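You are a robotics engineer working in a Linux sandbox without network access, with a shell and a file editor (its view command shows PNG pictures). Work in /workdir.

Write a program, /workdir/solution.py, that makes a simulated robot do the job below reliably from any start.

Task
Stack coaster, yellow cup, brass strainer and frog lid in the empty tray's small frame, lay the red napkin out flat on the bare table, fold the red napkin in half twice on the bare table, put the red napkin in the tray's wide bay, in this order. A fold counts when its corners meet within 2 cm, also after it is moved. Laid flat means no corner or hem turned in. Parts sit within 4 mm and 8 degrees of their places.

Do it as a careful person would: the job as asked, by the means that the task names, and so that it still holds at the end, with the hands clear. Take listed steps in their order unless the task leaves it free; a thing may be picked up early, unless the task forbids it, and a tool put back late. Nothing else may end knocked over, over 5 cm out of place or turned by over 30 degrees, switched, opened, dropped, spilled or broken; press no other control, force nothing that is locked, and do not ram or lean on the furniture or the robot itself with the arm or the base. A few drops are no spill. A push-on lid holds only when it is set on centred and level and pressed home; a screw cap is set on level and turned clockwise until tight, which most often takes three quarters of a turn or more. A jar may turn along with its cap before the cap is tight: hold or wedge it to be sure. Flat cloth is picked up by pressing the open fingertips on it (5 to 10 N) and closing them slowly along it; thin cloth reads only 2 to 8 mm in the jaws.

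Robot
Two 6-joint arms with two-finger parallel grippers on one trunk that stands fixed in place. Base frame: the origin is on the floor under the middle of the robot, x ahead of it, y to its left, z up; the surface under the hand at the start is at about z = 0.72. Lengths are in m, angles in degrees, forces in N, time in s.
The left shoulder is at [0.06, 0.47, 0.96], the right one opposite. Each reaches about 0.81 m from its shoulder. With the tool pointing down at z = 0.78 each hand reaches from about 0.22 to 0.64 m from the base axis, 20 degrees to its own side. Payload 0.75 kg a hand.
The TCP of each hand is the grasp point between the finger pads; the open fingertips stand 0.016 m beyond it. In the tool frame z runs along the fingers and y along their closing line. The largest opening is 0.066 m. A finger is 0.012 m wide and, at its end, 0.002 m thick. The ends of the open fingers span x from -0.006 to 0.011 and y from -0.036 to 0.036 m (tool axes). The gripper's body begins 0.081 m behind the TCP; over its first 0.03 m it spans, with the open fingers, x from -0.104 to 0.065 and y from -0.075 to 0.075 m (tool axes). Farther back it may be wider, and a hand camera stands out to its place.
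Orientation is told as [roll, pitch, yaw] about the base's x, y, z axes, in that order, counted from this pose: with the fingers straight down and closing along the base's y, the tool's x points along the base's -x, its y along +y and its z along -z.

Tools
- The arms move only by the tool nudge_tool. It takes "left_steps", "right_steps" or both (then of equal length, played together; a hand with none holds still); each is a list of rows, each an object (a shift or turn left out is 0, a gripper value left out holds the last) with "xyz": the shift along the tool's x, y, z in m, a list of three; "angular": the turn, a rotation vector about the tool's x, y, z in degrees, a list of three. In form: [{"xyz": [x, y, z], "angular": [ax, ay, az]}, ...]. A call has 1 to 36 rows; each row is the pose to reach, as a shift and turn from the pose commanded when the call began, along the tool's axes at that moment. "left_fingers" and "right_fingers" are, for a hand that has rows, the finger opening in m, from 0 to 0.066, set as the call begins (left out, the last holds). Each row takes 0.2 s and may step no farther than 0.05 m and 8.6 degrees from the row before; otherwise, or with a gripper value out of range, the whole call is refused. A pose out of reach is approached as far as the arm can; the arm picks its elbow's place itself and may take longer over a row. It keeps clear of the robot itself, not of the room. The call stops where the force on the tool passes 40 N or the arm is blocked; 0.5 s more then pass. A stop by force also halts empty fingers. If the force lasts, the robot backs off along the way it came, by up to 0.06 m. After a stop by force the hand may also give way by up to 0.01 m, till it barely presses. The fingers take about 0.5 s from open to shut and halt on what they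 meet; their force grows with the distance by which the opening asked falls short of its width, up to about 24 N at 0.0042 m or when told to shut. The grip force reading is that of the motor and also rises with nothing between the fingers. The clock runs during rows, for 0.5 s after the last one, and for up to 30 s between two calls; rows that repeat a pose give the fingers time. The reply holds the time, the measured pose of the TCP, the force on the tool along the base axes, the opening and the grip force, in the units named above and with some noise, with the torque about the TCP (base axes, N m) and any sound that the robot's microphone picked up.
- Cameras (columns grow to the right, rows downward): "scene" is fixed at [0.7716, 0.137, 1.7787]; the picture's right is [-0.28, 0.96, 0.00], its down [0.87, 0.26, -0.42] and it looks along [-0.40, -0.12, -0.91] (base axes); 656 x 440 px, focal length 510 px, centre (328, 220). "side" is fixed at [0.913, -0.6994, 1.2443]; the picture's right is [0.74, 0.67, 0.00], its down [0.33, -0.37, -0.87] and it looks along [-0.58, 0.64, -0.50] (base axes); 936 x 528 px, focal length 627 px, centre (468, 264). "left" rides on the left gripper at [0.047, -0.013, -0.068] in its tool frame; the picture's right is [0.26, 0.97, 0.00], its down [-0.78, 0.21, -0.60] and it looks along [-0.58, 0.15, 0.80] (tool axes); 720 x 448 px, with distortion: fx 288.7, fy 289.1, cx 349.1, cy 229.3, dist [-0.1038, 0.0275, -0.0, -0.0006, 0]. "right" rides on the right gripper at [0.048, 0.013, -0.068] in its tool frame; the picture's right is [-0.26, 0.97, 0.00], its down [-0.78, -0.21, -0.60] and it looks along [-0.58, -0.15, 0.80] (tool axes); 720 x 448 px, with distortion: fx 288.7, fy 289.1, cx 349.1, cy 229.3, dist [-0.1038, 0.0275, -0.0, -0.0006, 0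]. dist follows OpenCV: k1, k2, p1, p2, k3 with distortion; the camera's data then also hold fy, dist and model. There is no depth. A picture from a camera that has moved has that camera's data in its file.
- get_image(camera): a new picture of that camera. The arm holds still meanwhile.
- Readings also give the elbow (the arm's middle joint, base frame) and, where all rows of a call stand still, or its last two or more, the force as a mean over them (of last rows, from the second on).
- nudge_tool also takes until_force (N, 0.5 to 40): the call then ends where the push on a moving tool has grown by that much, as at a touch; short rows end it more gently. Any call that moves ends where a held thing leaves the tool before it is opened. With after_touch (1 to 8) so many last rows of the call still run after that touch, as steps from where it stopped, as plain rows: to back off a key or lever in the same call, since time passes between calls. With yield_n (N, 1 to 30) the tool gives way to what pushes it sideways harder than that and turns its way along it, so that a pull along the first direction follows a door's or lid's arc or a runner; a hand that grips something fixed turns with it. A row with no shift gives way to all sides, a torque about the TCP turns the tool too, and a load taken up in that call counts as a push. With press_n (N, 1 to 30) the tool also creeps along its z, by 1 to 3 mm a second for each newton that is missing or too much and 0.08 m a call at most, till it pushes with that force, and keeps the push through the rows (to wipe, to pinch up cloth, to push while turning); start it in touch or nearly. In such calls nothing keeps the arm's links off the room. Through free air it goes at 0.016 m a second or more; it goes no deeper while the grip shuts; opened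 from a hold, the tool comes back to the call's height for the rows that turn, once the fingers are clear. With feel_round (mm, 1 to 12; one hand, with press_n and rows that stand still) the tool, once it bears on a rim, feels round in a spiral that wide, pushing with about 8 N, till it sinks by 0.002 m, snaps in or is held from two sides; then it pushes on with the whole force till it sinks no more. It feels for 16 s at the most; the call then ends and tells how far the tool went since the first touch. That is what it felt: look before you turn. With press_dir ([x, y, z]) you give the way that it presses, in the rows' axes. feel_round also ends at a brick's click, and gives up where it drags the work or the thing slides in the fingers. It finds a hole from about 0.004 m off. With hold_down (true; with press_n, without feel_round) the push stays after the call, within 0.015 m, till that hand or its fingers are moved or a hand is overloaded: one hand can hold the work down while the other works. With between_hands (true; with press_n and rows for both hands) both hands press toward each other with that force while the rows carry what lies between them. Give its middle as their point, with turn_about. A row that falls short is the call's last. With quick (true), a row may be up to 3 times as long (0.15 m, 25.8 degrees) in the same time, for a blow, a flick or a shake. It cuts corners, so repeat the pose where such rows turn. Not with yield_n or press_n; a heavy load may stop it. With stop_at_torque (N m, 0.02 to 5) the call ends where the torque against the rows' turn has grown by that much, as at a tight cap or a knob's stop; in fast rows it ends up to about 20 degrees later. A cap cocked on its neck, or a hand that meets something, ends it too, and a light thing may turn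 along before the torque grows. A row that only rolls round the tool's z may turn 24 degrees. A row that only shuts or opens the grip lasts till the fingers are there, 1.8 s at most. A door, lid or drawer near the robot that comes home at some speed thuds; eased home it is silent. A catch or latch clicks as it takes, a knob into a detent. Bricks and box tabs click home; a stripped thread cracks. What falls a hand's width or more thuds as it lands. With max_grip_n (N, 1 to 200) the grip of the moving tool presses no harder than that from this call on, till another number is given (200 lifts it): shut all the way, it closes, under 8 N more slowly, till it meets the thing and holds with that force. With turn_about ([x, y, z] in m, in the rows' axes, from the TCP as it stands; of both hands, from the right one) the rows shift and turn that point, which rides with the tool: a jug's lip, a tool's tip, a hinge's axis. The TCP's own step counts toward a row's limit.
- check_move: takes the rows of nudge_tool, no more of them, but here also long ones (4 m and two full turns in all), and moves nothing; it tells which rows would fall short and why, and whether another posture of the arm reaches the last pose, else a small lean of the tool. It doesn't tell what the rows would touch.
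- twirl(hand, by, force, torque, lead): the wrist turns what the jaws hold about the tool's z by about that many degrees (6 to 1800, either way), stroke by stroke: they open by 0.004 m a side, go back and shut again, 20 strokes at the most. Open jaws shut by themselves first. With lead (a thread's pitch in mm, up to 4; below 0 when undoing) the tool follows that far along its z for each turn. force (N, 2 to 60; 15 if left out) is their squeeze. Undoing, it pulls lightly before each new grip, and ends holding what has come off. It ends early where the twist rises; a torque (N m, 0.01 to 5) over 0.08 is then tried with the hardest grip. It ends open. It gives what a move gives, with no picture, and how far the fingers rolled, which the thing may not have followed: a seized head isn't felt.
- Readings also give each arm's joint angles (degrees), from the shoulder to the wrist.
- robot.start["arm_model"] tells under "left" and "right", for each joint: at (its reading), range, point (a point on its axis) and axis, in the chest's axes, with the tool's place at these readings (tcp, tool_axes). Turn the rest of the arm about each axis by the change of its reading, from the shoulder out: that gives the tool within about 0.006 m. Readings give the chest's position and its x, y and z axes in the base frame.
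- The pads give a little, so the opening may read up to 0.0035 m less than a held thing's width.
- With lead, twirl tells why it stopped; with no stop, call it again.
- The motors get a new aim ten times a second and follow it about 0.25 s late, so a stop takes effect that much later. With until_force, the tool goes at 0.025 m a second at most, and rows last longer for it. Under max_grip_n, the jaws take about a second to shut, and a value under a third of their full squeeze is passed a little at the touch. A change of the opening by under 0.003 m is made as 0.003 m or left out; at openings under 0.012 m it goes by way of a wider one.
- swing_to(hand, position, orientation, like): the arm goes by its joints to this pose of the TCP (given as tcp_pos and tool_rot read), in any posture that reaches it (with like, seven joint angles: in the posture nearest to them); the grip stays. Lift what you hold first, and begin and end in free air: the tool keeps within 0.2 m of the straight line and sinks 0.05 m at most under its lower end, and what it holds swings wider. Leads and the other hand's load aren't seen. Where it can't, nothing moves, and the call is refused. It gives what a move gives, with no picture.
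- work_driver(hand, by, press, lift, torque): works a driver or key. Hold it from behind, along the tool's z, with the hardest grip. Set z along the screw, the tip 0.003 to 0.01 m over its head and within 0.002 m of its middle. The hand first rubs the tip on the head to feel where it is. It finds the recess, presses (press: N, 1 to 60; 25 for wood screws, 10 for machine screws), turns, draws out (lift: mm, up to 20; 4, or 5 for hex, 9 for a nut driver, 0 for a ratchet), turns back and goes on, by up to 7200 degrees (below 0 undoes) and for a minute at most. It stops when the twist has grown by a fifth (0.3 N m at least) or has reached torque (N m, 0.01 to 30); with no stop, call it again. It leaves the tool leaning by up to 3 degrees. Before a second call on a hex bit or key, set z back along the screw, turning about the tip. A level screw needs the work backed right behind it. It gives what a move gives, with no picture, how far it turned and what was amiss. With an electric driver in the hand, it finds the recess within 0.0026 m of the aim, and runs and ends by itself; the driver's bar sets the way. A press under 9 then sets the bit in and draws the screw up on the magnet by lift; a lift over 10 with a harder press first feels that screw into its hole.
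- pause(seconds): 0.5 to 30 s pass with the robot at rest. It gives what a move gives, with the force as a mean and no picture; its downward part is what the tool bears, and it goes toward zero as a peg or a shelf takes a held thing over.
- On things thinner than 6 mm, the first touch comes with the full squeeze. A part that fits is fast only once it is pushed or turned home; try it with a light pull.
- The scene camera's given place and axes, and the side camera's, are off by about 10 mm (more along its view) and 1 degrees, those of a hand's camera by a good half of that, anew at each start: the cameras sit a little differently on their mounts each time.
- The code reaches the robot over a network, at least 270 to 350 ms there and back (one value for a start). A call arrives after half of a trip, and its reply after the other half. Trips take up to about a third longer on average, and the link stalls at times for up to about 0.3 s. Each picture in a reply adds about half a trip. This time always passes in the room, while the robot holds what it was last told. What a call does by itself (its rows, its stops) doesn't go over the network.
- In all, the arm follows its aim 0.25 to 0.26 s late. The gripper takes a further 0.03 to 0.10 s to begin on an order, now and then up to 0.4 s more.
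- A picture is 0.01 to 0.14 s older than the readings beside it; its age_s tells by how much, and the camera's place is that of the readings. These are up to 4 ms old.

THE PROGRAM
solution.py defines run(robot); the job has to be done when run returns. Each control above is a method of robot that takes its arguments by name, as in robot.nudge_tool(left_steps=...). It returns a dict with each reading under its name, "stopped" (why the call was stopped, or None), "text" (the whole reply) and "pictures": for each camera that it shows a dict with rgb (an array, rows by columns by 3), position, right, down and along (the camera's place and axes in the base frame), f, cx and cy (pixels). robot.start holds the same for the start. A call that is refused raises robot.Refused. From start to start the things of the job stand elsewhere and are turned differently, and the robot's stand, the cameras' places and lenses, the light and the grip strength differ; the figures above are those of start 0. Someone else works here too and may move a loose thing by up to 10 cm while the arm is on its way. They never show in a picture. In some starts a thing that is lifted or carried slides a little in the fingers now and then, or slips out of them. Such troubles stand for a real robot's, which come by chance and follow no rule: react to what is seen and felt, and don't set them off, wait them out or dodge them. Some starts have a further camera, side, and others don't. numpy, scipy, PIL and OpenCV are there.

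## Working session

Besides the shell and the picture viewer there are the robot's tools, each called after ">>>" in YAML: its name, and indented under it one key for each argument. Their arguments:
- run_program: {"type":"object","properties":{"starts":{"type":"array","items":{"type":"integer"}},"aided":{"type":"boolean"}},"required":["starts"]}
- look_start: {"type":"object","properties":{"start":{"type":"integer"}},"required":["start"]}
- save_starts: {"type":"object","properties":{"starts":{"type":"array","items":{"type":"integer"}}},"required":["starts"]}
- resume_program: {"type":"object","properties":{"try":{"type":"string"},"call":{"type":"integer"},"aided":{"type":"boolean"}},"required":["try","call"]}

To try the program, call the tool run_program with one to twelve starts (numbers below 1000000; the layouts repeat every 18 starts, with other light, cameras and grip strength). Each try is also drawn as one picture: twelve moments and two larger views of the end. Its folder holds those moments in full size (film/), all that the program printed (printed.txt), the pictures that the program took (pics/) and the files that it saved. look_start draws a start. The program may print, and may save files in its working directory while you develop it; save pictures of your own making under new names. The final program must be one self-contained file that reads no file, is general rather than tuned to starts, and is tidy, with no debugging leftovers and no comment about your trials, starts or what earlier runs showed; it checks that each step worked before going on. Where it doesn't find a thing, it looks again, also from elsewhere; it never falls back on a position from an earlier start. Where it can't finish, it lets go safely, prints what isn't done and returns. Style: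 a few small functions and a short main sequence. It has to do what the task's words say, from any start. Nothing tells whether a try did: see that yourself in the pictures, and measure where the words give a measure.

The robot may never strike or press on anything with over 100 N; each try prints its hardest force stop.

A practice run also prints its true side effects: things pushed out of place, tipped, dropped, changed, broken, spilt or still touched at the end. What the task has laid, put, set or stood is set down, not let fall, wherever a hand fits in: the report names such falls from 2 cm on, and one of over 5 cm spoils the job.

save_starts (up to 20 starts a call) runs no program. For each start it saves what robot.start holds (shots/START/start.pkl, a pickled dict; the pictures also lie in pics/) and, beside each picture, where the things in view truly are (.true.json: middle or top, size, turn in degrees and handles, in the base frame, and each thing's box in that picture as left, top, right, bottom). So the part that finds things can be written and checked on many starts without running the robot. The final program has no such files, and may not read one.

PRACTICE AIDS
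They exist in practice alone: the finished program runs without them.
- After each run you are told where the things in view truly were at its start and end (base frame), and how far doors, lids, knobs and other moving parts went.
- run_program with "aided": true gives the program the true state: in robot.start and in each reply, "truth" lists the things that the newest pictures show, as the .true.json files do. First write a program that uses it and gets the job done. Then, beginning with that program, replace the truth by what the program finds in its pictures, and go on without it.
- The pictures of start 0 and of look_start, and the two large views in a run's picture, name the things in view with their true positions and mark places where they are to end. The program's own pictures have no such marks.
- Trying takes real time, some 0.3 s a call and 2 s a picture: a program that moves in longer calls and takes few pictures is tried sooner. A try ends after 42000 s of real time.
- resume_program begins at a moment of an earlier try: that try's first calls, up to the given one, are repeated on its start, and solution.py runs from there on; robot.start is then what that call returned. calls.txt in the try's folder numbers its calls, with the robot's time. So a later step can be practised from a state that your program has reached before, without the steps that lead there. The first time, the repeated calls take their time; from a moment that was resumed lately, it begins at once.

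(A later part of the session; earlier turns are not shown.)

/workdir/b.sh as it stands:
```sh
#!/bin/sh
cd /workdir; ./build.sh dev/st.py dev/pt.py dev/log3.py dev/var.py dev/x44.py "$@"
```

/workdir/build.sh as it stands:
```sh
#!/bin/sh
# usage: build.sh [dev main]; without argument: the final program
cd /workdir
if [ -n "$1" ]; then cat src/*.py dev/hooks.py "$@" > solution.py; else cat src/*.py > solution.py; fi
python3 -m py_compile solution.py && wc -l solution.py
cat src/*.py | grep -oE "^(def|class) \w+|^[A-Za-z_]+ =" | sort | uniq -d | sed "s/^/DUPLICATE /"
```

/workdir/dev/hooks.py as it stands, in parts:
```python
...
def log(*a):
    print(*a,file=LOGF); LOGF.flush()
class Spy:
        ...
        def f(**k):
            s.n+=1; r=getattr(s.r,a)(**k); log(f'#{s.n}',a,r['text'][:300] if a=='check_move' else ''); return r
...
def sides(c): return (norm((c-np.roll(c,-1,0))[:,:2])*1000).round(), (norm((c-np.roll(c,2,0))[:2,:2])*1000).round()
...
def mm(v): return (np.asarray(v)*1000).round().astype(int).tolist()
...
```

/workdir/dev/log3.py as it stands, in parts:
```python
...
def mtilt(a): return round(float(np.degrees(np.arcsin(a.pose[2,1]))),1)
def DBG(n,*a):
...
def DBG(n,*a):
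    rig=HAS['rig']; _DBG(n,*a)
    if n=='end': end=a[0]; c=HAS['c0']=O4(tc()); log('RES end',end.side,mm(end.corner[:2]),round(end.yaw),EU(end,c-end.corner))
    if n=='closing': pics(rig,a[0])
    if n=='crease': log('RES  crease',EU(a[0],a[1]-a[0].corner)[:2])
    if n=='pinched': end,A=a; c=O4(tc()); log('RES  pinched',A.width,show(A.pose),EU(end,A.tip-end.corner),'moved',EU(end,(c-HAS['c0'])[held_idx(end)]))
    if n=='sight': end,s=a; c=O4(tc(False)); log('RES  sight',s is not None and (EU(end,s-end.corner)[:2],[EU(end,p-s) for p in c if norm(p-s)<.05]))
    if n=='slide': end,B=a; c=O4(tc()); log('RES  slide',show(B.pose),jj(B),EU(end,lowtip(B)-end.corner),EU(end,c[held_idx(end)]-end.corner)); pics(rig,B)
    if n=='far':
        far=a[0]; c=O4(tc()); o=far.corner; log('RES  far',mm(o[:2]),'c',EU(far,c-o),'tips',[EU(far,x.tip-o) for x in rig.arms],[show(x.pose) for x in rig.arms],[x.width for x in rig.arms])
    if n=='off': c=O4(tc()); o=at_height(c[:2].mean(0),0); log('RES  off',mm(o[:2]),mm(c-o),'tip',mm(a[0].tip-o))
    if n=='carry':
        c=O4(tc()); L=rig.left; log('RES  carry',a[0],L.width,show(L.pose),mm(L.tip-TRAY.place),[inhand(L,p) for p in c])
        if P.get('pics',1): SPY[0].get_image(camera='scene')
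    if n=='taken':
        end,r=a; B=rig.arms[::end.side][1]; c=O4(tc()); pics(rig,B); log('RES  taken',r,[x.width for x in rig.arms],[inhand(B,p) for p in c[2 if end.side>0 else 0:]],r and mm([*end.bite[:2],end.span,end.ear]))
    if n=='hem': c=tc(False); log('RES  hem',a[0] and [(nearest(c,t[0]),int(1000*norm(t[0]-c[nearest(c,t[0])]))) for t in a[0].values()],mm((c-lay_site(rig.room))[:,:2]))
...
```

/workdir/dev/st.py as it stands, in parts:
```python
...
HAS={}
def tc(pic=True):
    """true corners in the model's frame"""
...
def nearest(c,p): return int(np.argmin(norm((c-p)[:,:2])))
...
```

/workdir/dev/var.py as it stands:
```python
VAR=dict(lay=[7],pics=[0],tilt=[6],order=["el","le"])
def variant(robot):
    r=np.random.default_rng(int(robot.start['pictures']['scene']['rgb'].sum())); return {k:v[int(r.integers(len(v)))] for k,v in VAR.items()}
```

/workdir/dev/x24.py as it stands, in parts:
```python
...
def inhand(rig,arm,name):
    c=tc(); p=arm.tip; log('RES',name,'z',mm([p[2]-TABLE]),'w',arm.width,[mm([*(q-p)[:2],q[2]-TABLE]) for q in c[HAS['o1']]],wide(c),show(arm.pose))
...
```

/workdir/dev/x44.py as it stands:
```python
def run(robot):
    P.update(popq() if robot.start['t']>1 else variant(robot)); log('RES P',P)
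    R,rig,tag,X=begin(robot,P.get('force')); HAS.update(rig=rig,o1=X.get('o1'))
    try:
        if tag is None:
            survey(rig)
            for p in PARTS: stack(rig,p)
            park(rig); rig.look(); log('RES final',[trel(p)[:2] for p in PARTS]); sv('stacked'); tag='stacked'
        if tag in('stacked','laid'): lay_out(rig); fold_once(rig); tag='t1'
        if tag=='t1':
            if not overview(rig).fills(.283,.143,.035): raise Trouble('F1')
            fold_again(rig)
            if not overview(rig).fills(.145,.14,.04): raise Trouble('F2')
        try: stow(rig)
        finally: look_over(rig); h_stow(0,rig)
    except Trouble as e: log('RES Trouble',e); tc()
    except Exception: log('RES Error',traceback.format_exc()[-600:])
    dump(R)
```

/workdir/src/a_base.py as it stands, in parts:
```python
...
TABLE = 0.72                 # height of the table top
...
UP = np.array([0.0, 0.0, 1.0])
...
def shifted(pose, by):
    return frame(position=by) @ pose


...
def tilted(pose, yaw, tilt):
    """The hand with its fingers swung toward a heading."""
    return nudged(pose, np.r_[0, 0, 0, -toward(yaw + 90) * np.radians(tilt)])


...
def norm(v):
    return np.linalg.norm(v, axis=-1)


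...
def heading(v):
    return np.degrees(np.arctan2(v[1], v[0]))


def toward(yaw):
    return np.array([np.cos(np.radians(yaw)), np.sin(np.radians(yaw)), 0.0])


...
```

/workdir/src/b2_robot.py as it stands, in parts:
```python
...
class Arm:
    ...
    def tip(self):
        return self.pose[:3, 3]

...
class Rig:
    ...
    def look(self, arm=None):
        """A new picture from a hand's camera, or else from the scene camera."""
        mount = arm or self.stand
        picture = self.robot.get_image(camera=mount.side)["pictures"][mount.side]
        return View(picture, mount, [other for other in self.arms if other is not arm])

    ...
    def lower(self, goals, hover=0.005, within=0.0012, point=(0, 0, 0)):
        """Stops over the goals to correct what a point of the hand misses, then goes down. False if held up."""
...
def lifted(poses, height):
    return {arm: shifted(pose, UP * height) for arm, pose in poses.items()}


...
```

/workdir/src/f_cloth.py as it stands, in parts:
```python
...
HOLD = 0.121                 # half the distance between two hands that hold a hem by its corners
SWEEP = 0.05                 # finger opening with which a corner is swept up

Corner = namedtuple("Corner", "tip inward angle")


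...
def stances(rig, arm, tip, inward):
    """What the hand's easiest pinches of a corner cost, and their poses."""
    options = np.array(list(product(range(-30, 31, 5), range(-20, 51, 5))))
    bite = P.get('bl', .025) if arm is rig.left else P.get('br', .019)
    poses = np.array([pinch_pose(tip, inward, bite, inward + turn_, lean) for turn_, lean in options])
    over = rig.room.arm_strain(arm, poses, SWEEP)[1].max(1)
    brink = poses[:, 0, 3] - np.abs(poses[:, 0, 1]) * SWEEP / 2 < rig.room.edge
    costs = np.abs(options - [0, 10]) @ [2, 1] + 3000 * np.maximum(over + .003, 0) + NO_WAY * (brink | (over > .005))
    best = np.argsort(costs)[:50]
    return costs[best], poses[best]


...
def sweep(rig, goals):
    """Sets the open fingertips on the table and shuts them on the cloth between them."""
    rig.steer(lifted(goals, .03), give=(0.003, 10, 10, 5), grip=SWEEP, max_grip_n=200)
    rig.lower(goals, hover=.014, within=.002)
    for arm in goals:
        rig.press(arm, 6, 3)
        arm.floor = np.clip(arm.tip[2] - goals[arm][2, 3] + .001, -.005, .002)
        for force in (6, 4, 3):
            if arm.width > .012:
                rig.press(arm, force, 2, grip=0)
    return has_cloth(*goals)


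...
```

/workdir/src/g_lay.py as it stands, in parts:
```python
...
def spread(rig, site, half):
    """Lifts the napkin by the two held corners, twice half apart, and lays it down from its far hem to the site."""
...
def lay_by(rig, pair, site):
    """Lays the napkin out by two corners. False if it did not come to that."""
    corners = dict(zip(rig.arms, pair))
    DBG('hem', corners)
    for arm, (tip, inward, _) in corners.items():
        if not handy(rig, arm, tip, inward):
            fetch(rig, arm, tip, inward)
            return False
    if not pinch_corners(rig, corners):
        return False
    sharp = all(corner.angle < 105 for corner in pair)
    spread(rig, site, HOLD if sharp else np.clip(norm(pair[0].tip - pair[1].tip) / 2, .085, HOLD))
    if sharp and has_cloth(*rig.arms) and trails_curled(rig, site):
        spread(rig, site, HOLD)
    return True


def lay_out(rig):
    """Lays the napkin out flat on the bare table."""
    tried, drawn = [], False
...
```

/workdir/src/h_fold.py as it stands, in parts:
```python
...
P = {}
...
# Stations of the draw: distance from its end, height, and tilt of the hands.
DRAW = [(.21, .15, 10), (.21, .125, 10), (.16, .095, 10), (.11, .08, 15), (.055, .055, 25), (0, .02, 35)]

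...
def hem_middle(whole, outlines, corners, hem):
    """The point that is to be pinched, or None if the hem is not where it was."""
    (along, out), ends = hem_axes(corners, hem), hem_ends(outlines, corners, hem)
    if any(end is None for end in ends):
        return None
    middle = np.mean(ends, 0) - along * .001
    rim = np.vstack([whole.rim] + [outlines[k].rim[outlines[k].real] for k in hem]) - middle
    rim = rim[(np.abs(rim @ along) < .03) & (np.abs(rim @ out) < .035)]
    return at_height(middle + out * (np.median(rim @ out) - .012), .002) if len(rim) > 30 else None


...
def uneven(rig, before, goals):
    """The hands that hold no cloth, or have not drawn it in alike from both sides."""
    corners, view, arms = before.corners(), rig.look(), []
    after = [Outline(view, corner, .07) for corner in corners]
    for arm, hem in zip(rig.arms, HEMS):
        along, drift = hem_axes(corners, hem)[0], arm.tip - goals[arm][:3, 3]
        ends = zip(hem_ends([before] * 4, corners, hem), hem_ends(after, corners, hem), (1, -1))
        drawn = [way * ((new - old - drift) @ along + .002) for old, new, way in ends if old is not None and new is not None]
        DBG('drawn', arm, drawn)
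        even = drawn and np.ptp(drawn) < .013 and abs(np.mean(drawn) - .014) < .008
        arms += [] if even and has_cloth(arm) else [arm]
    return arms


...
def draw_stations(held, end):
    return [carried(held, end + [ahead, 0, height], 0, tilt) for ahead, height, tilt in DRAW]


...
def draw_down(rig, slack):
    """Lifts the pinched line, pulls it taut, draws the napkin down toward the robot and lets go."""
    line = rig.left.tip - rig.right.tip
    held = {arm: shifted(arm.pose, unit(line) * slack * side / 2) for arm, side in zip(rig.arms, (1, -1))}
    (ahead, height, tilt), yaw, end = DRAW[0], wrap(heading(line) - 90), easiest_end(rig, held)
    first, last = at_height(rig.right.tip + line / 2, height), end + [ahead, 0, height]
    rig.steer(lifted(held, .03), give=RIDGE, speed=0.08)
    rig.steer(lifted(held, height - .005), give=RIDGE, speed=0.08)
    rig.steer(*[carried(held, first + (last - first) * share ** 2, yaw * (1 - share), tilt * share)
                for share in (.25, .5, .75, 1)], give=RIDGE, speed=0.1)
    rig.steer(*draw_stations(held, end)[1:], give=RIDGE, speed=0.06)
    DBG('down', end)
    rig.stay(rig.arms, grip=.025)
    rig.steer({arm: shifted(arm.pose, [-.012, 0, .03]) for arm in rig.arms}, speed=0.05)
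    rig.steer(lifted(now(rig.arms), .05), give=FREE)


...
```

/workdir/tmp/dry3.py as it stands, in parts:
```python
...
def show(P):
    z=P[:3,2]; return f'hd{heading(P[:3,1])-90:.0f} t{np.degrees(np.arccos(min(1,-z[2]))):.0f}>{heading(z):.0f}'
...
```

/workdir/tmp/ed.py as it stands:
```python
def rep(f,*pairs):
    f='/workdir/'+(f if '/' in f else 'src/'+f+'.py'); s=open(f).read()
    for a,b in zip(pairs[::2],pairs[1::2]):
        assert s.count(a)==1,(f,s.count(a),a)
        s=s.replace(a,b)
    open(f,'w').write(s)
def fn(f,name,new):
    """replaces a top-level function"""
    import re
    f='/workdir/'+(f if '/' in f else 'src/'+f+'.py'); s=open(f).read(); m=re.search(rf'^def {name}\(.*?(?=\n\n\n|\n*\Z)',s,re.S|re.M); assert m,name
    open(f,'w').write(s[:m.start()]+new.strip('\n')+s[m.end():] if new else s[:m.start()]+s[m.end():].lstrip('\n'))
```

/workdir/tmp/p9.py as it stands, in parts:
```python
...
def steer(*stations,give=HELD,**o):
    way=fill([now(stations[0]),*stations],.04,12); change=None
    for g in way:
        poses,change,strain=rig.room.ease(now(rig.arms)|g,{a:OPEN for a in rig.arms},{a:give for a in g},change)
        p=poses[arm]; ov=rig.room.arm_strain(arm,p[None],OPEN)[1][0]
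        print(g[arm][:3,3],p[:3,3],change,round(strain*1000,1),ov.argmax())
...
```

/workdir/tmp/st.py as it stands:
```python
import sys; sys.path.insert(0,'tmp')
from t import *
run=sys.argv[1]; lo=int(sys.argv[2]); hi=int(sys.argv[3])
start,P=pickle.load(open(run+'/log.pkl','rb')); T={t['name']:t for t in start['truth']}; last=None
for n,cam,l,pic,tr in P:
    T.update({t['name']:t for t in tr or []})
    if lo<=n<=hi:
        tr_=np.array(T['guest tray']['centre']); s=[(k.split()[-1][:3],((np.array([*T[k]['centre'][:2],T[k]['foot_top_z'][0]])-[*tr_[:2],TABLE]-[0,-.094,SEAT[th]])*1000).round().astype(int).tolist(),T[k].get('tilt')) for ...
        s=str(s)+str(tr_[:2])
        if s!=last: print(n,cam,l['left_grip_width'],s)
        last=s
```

```bash
cd /workdir; for r in 213 214 215; do for d in runs/${r}_*; do grep -E '^RES +(close|sweep|spread|laid|F1|overview)' $d/dev.txt | python3 -c "
import sys,re
L=sys.stdin.read().replace(', ',',').split('\n')
i=[k for k,l in enumerate(L) if ' sweep' in l]
if i:
    k=i[0]; c=L[k-1]
    if \"('l',1\" in c:
        m=re.search(r\"\('l',([\d.]+),'(.*?)',(\[.*?\]),\[(.*?)\]\)\",L[k]); ov=[l for l in L[k:] if 'overview' in l]; f=[l for l in L if l.startswith('RES F1')]; la=[l for l in L if l.startswith('RES laid')]
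        print('$d'[5:],len(i),re.search(r\"\('l',1,(.*?)\)\",c)[1],*m.groups(),'|',L[k+1][12:60].split('(')[0].replace('.',''),'|',la and la[0][19:46],f and f[0][21:].split('right')[0])
"; done; done
```

```text
213_start127 3 [2,1,2],18 0.001 hd14 t10>14 [0,-7,-2] [17,-1,-4] | [277 266 247 274] [384 368] [4,13,13,8]  | [] []
213_start130 4 [1,1,2],24 0.0014 hd19 t10>19 [0,-2,-2] [16,-2,-4] | [271 254 262 271] [380 368] [6,20,26,2]  | [] []
213_start133 5 [-27,13,2],1 0.0031 hd3 t10>3 [12,3,1] [4,-2,2] | w 00248 [155,205] -25 078 [140,170,140,177]  | [] []
213_start135 1 [-2,1,0],8 0.0027 hd-16 t35>-16 [3,-6,0] [12,-2,-10] | [242 259 257 272] [379 349] [3,24,11,1]  | [259,255,267,271] [358,384]  [-14,33,1] 
213_start138 1 [-2,1,2],-15 0.0018 hd-14 t10>-14 [1,-2,-1] [16,0,-3] | [269 259 252 245] [380 344] [7,10,34,1]  | [276,248,266,255] [355,384] [12,9,6] 
213_start139 1 [-1,0,2],22 0.0015 hd18 t10>18 [3,-3,0] [16,-1,-4] | [268 248 237 274] [361 364] [3,18,39,6]  | [272,265,254,275] [371,382] [7,11,2] 
213_start142 4 [-2,1,2],13 0.0017 hd7 t10>7 [1,-4,0] [12,-1,-2] | [275 262 244 267] [381 360] [5,11,12,22]  | [] []
214_start132 1 [0,0,2],10 0.0019 hd14 t10>14 [2,-5,0] [19,1,-1] | [265 256 247 267] [386 344] [6,4,10,20]  | [272,271,258,258] [385,363]  [272,-9,1] 
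214_start134 1 [2,1,2],17 0.0019 hd19 t10>19 [-1,-2,-1] [21,1,-4] | [266 260 268 272] [386 368] [5,2,14,6]  | [274,267,260,255] [384,363]  [274,0,4] 
214_start144 3 [0,0,-4],8 0.0016 hd7 t10>7 [0,-3,1] [13,-1,-9] | [262 263 265 272] [387 364] [3,21,25,7]  | [] []
214_start146 2 [4,3,-14],0 0.0021 hd7 t10>7 [3,-3,-1] [23,7,-16] | [198 261 258 258] [352 337] [2,24,23,10]  | [265,271,263,273] [363,395] [-1,25,1] 
214_start147 2 [3,0,2],25 0.0021 hd22 t10>22 [2,-4,-2] [19,-6,-3] | [270 251 269 273] [379 372] [4,7,23,5]  | [] []
214_start148 2 [0,2,2],19 0.0017 hd19 t10>19 [2,-4,-2] [19,-1,-6] | [269 259 265 271] [382 371] [7,20,12,4]  | [] []
214_start149 2 [3,1,2],18 0.0017 hd9 t10>9 [3,-3,0] [20,0,-3] | [264 258 251 259] [382 347] [6,10,22,20]  | [] []
214_start151 3 [-2,2,2],37 0.0 hd50 t20>-130 [-4,0,11] [12,-2,16] | w 00282 [162,245] -12 071 [109,196,155,192]  | [] []
214_start153 2 [-1,1,2],23 0.0018 hd9 t25>9 [-1,0,-2] [16,-6,-8] | [266 256 256 274] [384 359] [5,18,17,3]  | [] []
214_start155 4 [-3,2,2],39 0.0019 hd30 t10>30 [3,-4,1] [14,-3,-2] | w 00242 [135,254] -8 07 [49,180,114,248]  | [] []
215_start156 1 [-3,1,2],-18 0.0018 hd-18 t10>-18 [1,2,-2] [15,-1,-4] | [265 261 263 266] [385 361] [1,11,12,3]  | [] []
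215_start157 1 [-1,0,2],14 0.0017 hd14 t10>14 [3,-4,-2] [17,-8,-4] | [261 253 261 273] [374 367] [1,11,29,6]  | [261,254,265,272] [363,380] [28,16,0] 
215_start158 2 [-1,1,2],7 0.0019 hd7 t10>7 [1,-4,1] [17,-11,0] | [273 248 251 269] [384 351] [3,7,33,18]  | [258,249,263,268] [343,389] [23,26,3] 
215_start160 1 [-1,1,2],23 0.0019 hd23 t10>23 [1,-3,1] [17,-8,-2] | [273 255 262 271] [383 367] [5,13,16,4]  | [266,247,264,271] [354,386] [36,12,0] 
215_start161 1 [2,0,1],14 0.0016 hd14 t10>14 [1,-1,-1] [21,0,-5] | [267 261 263 271] [382 369] [7,16,12,6]  | [271,260,260,270] [373,378] [8,6,7] 
215_start162 1 [-3,2,2],10 0.0017 hd10 t10>10 [1,-4,0] [17,-5,-2] | [267 253 261 275] [383 363] [4,3,31,4]  | [268,265,267,274] [369,390] [7,7,5] 
215_start163 1 [0,-1,2],-14 0.0018 hd-14 t10>-14 [3,-2,-1] [19,-2,-10] | [268 263 260 274] [385 368] [6,15,18,7]  | [266,269,262,273] [371,386] [5,4,4] 
215_start164 1 [0,0,2],19 0.0015 hd19 t10>19 [1,-5,-2] [18,-1,-5] | [269 258 261 266] [381 364] [3,21,31,3]  | [262,244,269,266] [348,387] [23,20,16] 
215_start166 1 [1,2,2],-11 0.0015 hd-11 t10>-11 [4,-7,-2] [16,-14,-4] | [267 267 253 270] [382 366] [4,20,23,2]  | [276,264,257,269] [367,385] [24,14,3] 
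215_start173 1 [4,41,-1],-29 0.0035 hd-29 t10>-29 [3,-7,0] [4,-13,1] | [263 260 244 275] [370 367] [3,6,28,2]  | [270,267,256,275] [372,383] [10,8,3] 
```

```bash
cd /workdir; cat tmp/ev.py; grep -n -B4 'd 0 hang' runs/215_start164/dev.txt | head -6 | cut -c1-100; python3 tmp/ev.py 215 '157 158 160 164 166 161' 'd 0 hang' '0' right 0 3
```

```text
import sys,glob,re
from PIL import Image,ImageDraw
import numpy as np
# ev.py RUN 'starts' 'event' 'which occurrences' camera offset cols box gamma: the picture of a camera next to log events
run,starts,ev,which,cam=sys.argv[1:6]; off=int(sys.argv[6]); cols=int(sys.argv[7]); box=eval(sys.argv[8]) if len(sys.argv)>8 else None; g=float(sys.argv[9]) if len(sys.argv)>9 else .75
ims=[]
for s in starts.split():
    d=f'runs/{run}_start{s}'; L=open(d+'/dev.txt').read().split('\n'); F=sorted([f for f in glob.glob(d+'/pics/*.png') if '/000_' not in f],key=lambda f:int(f.split('/')[-1].split('_')[0]))
    pl=[i for i,l in enumerate(L) if re.match(r'#\d+ pic',l)]; F=F[-len(pl):]; C=[(i,f) for i,f in zip(pl,F) if re.search(cam,f.split('/')[-1])]
    E=[i for i,l in enumerate(L) if re.match(r'RES +'+ev,l)]
    for w in map(int,which.split()):
        if w>=len(E) or -w>len(E): ims.append(None); continue
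        k=sum(i<E[w] for i,_ in C)-1+off; ims.append((s,C[k][1]) if 0<=k<len(C) else None)
f0=[x for x in ims if x][0][1]; b=box or (0,0,*Image.open(f0).size); w=1500//cols; h=w*(b[3]-b[1])//(b[2]-b[0]); W=Image.new('RGB',(w*cols,h*((len(ims)+cols-1)//cols)))
for i,x in enumerate(ims):
    if not x: continue
    m=Image.fromarray(((np.asarray(Image.open(x[1]).convert('RGB').crop(box).resize((w,h),Image.LANCZOS))/255.)**g*255).astype('uint8')); ImageDraw.Draw(m).text((3,3),x[0]+':'+x[1].split('/')[-1][:-4],fill=(0,255,0)); W.paste(m,(i%cols*w,i//cols*h))
W.save('tmp/v.png')
759-   miss r [-1.2  0.4  2. ]
760-#339 pic {'camera': 'side'}
761-#340 pic {'camera': 'left'}
762-#341 pic {'camera': 'right'}
763:RES  d 0 hang T-B [[26, 27], [3, 11]] y [-13, 14, -28, -17] x [-6, 20, 15, 18] z [44, 32, 32, 35
--
```

View /workdir/tmp/v.png

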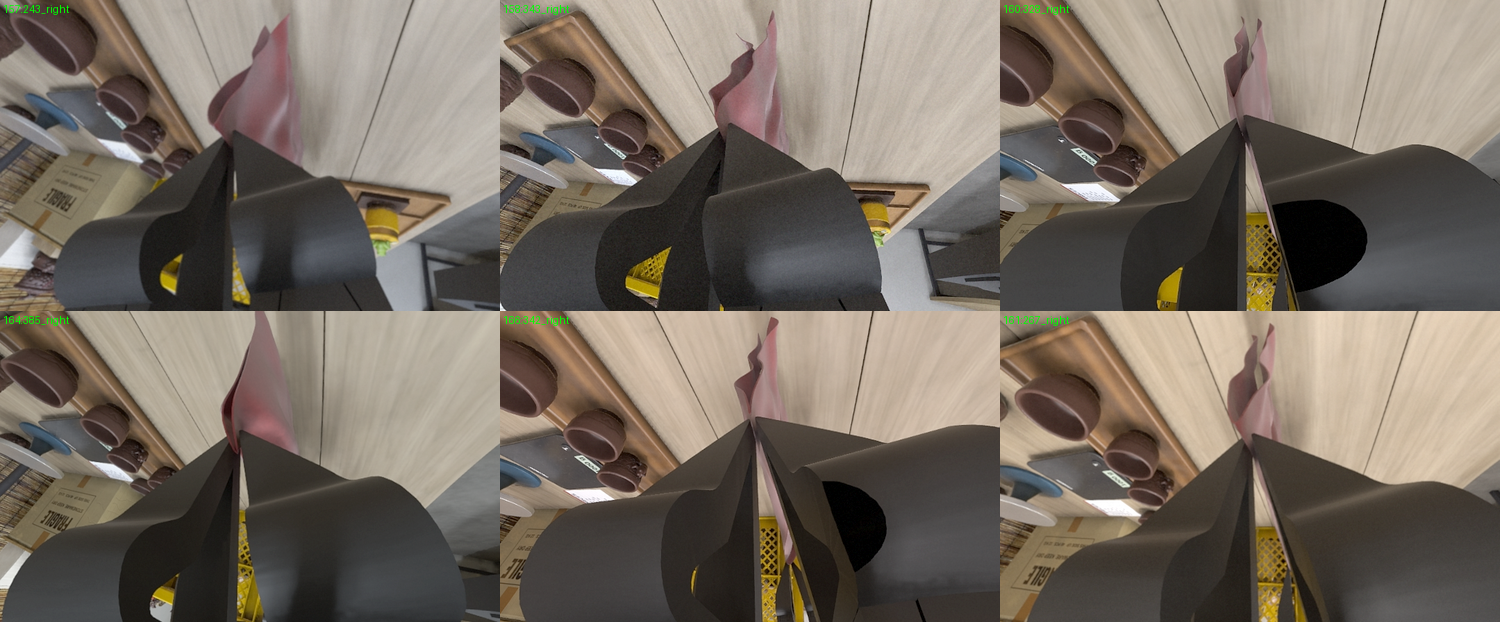

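```bash
cd /workdir; python3 tmp/ev.py 215 '157 158 160 164 166 161 162 173' 'd 0 (hang|mid)' '0 1' left 0 6 '(230,0,510,230)'
```

```text
(no output)
```

View /workdir/tmp/v.png

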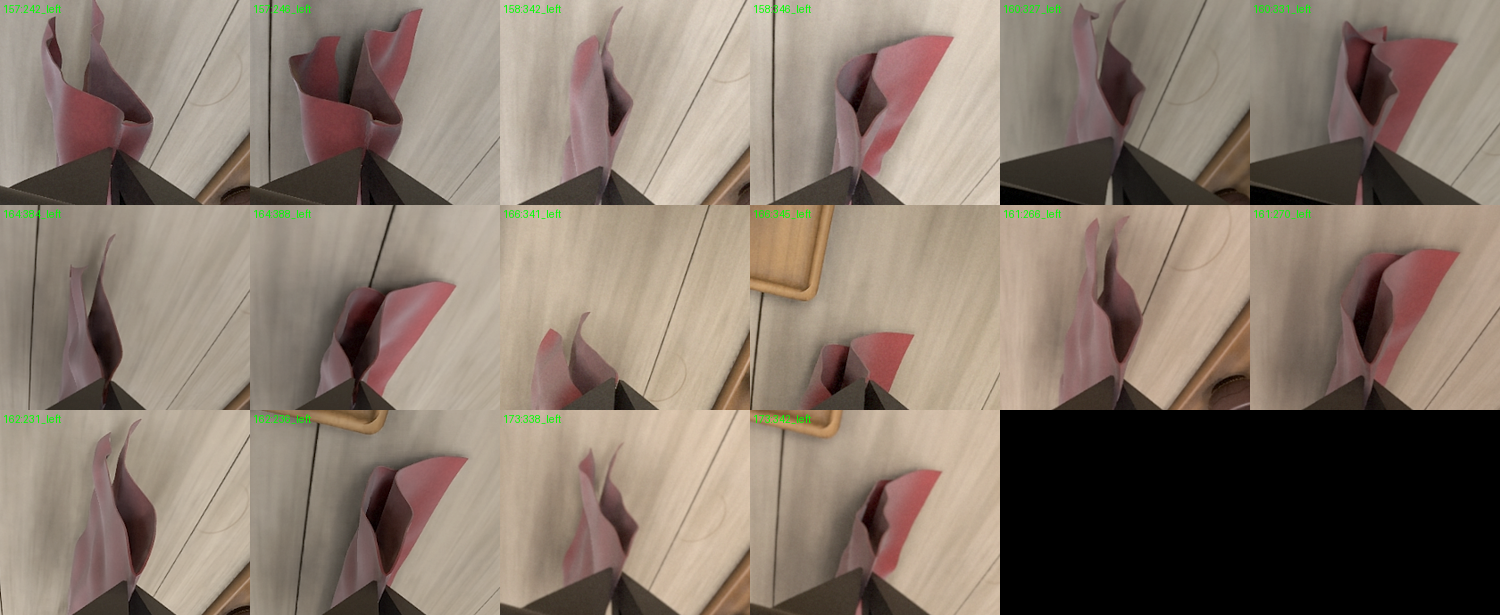

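```bash
cd /workdir/tmp; cat > e1.py <<'E'
from ed import *
rep('f_cloth','SWEEP = 0.05  ','SWEEP = 0.057 ',"P.get('br', .019)","P.get('br', .021)",
"np.abs(options - [0, 10]) @ [2, 1]","np.abs(options - [0, P.get('cl', 10) if arm is rig.left else 10]) @ [2, 1]",
'''    rig.steer(lifted(goals, .03), give=(0.003, 10, 10, 5), grip=SWEEP, max_grip_n=200)
    rig.lower(goals, hover=.014, within=.002)
''','''    aims = {arm: shifted(goal, toward(heading(arm.shoulder - goal[:3, 3])) * CREEP) for arm, goal in goals.items()}
    rig.steer(lifted(aims, .03), give=(0.003, 10, 10, 5), grip=SWEEP, max_grip_n=200)
    rig.lower(aims, hover=.014, within=.002)
''',
'''        for force in (6, 4, 3):
''','''        DBG('pressed', arm, goals[arm])
        for force in (6, 4, 3):
''',
'''
Corner = namedtuple''','''CREEP = 0.0035               # how far pressed fingertips slide away from the shoulder

Corner = namedtuple''')
rep('g_lay','''        spread(rig, site, HOLD)
    return True
''','''        spread(rig, site, HOLD)
    if P.get('back'):
        rig.steer({rig.left: shifted(tilted(rig.left.pose, 135, P['back']), -UP * .003)}, speed=0.06, free=False)
    DBG('release', rig.left)
    return True
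''')
rep('h_fold','DRAW = [(.21, .15, 10), (.21, .125, 10), (.16, .095, 10), (.11, .08, 15),','DRAW = [(.215, .15, 10), (.21, .128, 10), (.16, .105, 12), (.11, .083, 17),',
'middle = np.mean(ends, 0) - along * .001','middle = (np.mean(ends, 0) - along * .004 + ends[1] - along * .137) / 2',
'''        drawn = [way * ((new - old - drift) @ along + .002) for old, new, way in ends if old is not None and new is not None]
        DBG('drawn', arm, drawn)
        even = drawn and np.ptp(drawn) < .013 and abs(np.mean(drawn) - .014) < .008
''','''        near, far = (.012 if old is None or new is None else way * ((new - old - drift) @ along + .002) for old, new, way in ends)
        DBG('drawn', arm, [near, far])
        even = .003 < near < .023 and .004 < far < .032 and -.02 < near - far < .011
''',
'''    rig.steer(*draw_stations(held, end)[1:]''','''    DBG('hang')
    rig.steer(*draw_stations(held, end)[1:]''')
rep('dev/log3.py',"    if n=='closing'","""    if n=='pressed': log('RES  pressed',a[0].side[0],mm((a[0].tip-a[1][:3,3])@a[1][:3,:3]),mtilt(a[0]))
    if n=='release': c=tc(); rig.look(a[0]); log('RES  release',show(a[0].pose),mm([a[0].tip[2]-TABLE]),inhand(a[0],c[nearest(c,a[0].tip)]),*sides(c))
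    if n=='hang':
        c=tc()[HAS['o1']]; h=np.array([rig.left.tip]*2+[rig.right.tip]*2); rig.look(rig.left)
        log('RES  hang T-B',mm((c[1::2]-c[::2])[:,:2]),'y',mm((c-h)[:,1]),'x',mm((c-h)[:,0]),'z',mm(c[:,2]-TABLE),mm([norm(h[0]-h[2])]))
    if n=='closing'""")
E
python3 e1.py; cd ..; sed -i '1s/.*/VAR=dict(lay=[7],pics=[0],tilt=[6],cl=[10,35],back=[0,35,35])/' dev/var.py; cat > /tmp/v.py <<'E'
E
python3 - <<'E'
s=open('/workdir/dev/var.py').read()
print(s)
E
cat tmp/dry3.py | head -40
```

```text
VAR=dict(lay=[7],pics=[0],tilt=[6],cl=[10,35],back=[0,35,35])
def variant(robot):
    r=np.random.default_rng(int(robot.start['pictures']['scene']['rgb'].sum())); return {k:v[int(r.integers(len(v)))] for k,v in VAR.items()}

import sys,os; sys.path.insert(0,'tmp')
import lib
from dry import *
class FO:
    def __init__(s,*a): pass
    def squared(s,p,w): return at_height(p,0)
def show(P):
    z=P[:3,2]; return f'hd{heading(P[:3,1])-90:.0f} t{np.degrees(np.arccos(min(1,-z[2]))):.0f}>{heading(z):.0f}'
CUR={}; OUT=[]
def dbg(n,*a):
    if n in('pinched','slide','far','carry'): OUT.append((a[0] if n=='carry' else n)[:3]+' '+CUR['r'].stat()+(str([show(x.pose) for x in CUR['r'].arms]) if os.environ.get('S') else ' '+show(a[1].pose) if n=='pinched' or n=='slide' and not OUT[-1].startswith('sli') else ''))
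class FV:
    clear=np.ones((9,9)); project=lambda s,p:[1,1]
Dry.look=lambda s,a=None:FV()
lib.ear_length=lambda v:.03; lib.Outline=FO; lib.DBG=dbg
def rect(x0,x1,y0,y1): return np.array([[x0,y1,TABLE],[x0,y0,TABLE],[x1,y0,TABLE],[x1,y1,TABLE]])
lib.P.update(eval(os.environ.get('P','{}')))
for n in map(int,sys.argv[1:] or range(18)):
    r=CUR['r']=Dry(n); OUT.clear()
    for p in PARTS: p.put(seat(p)); mark(r.room,p)
    try:
        park(r); r.reset(); e=min(draw_ends(r),key=lambda t:t[0])[1]; c=rect(e[0],e[0]+.138,e[1]-.138,e[1]+.138); OUT.append(str(e[:2]))
        class O: corners=lambda:c
        lib.overview=lambda *a:O
        end=take_end(r,1,.025,.028,0); turn_over(r,end); OUT.append('off '+r.stat()); y=r.right.tip[1]-.008; park(r); OUT.append('\n    y%.3f'%y); r.reset()
        y=min(y,TRAY.place[1]-.285)
        class O:
            corners=lambda:rect(e[0],e[0]+.138,y-.138,y); fills=lambda *a:True
        lib.overview=lambda *a:O; stow(r); OUT.append('off '+r.stat())
    except Trouble as e: OUT.append(str(e)+r.stat())
    print(n,' | '.join(o if os.environ.get('S') else __import__('re').sub(r' \d+/-?\d+/\d+','',o) for o in OUT))
```

```bash
cd /workdir; cat > dev/var.py <<'E'
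VAR=[dict(cl=10,back=0),dict(cl=10,back=45),dict(cl=35,back=25)]
def variant(robot):
    for k in range(999):
        try: os.mkdir(f'/workdir/tmp/lock/{k}'); break
        except FileExistsError: pass
    return dict(lay=8,pics=0,tilt=6)|VAR[k%len(VAR)]
E
cat > b.sh <<'E'
#!/bin/sh
cd /workdir; rm -rf tmp/lock; mkdir tmp/lock; ./build.sh dev/st.py dev/pt.py dev/log3.py dev/var.py dev/x44.py "$@"
E
./b.sh; cp -r src bak/src_216; df -h /workdir | tail -1
```

```text
2221 solution.py
/dev/vda        252G  6.8G   75G   9% /
```

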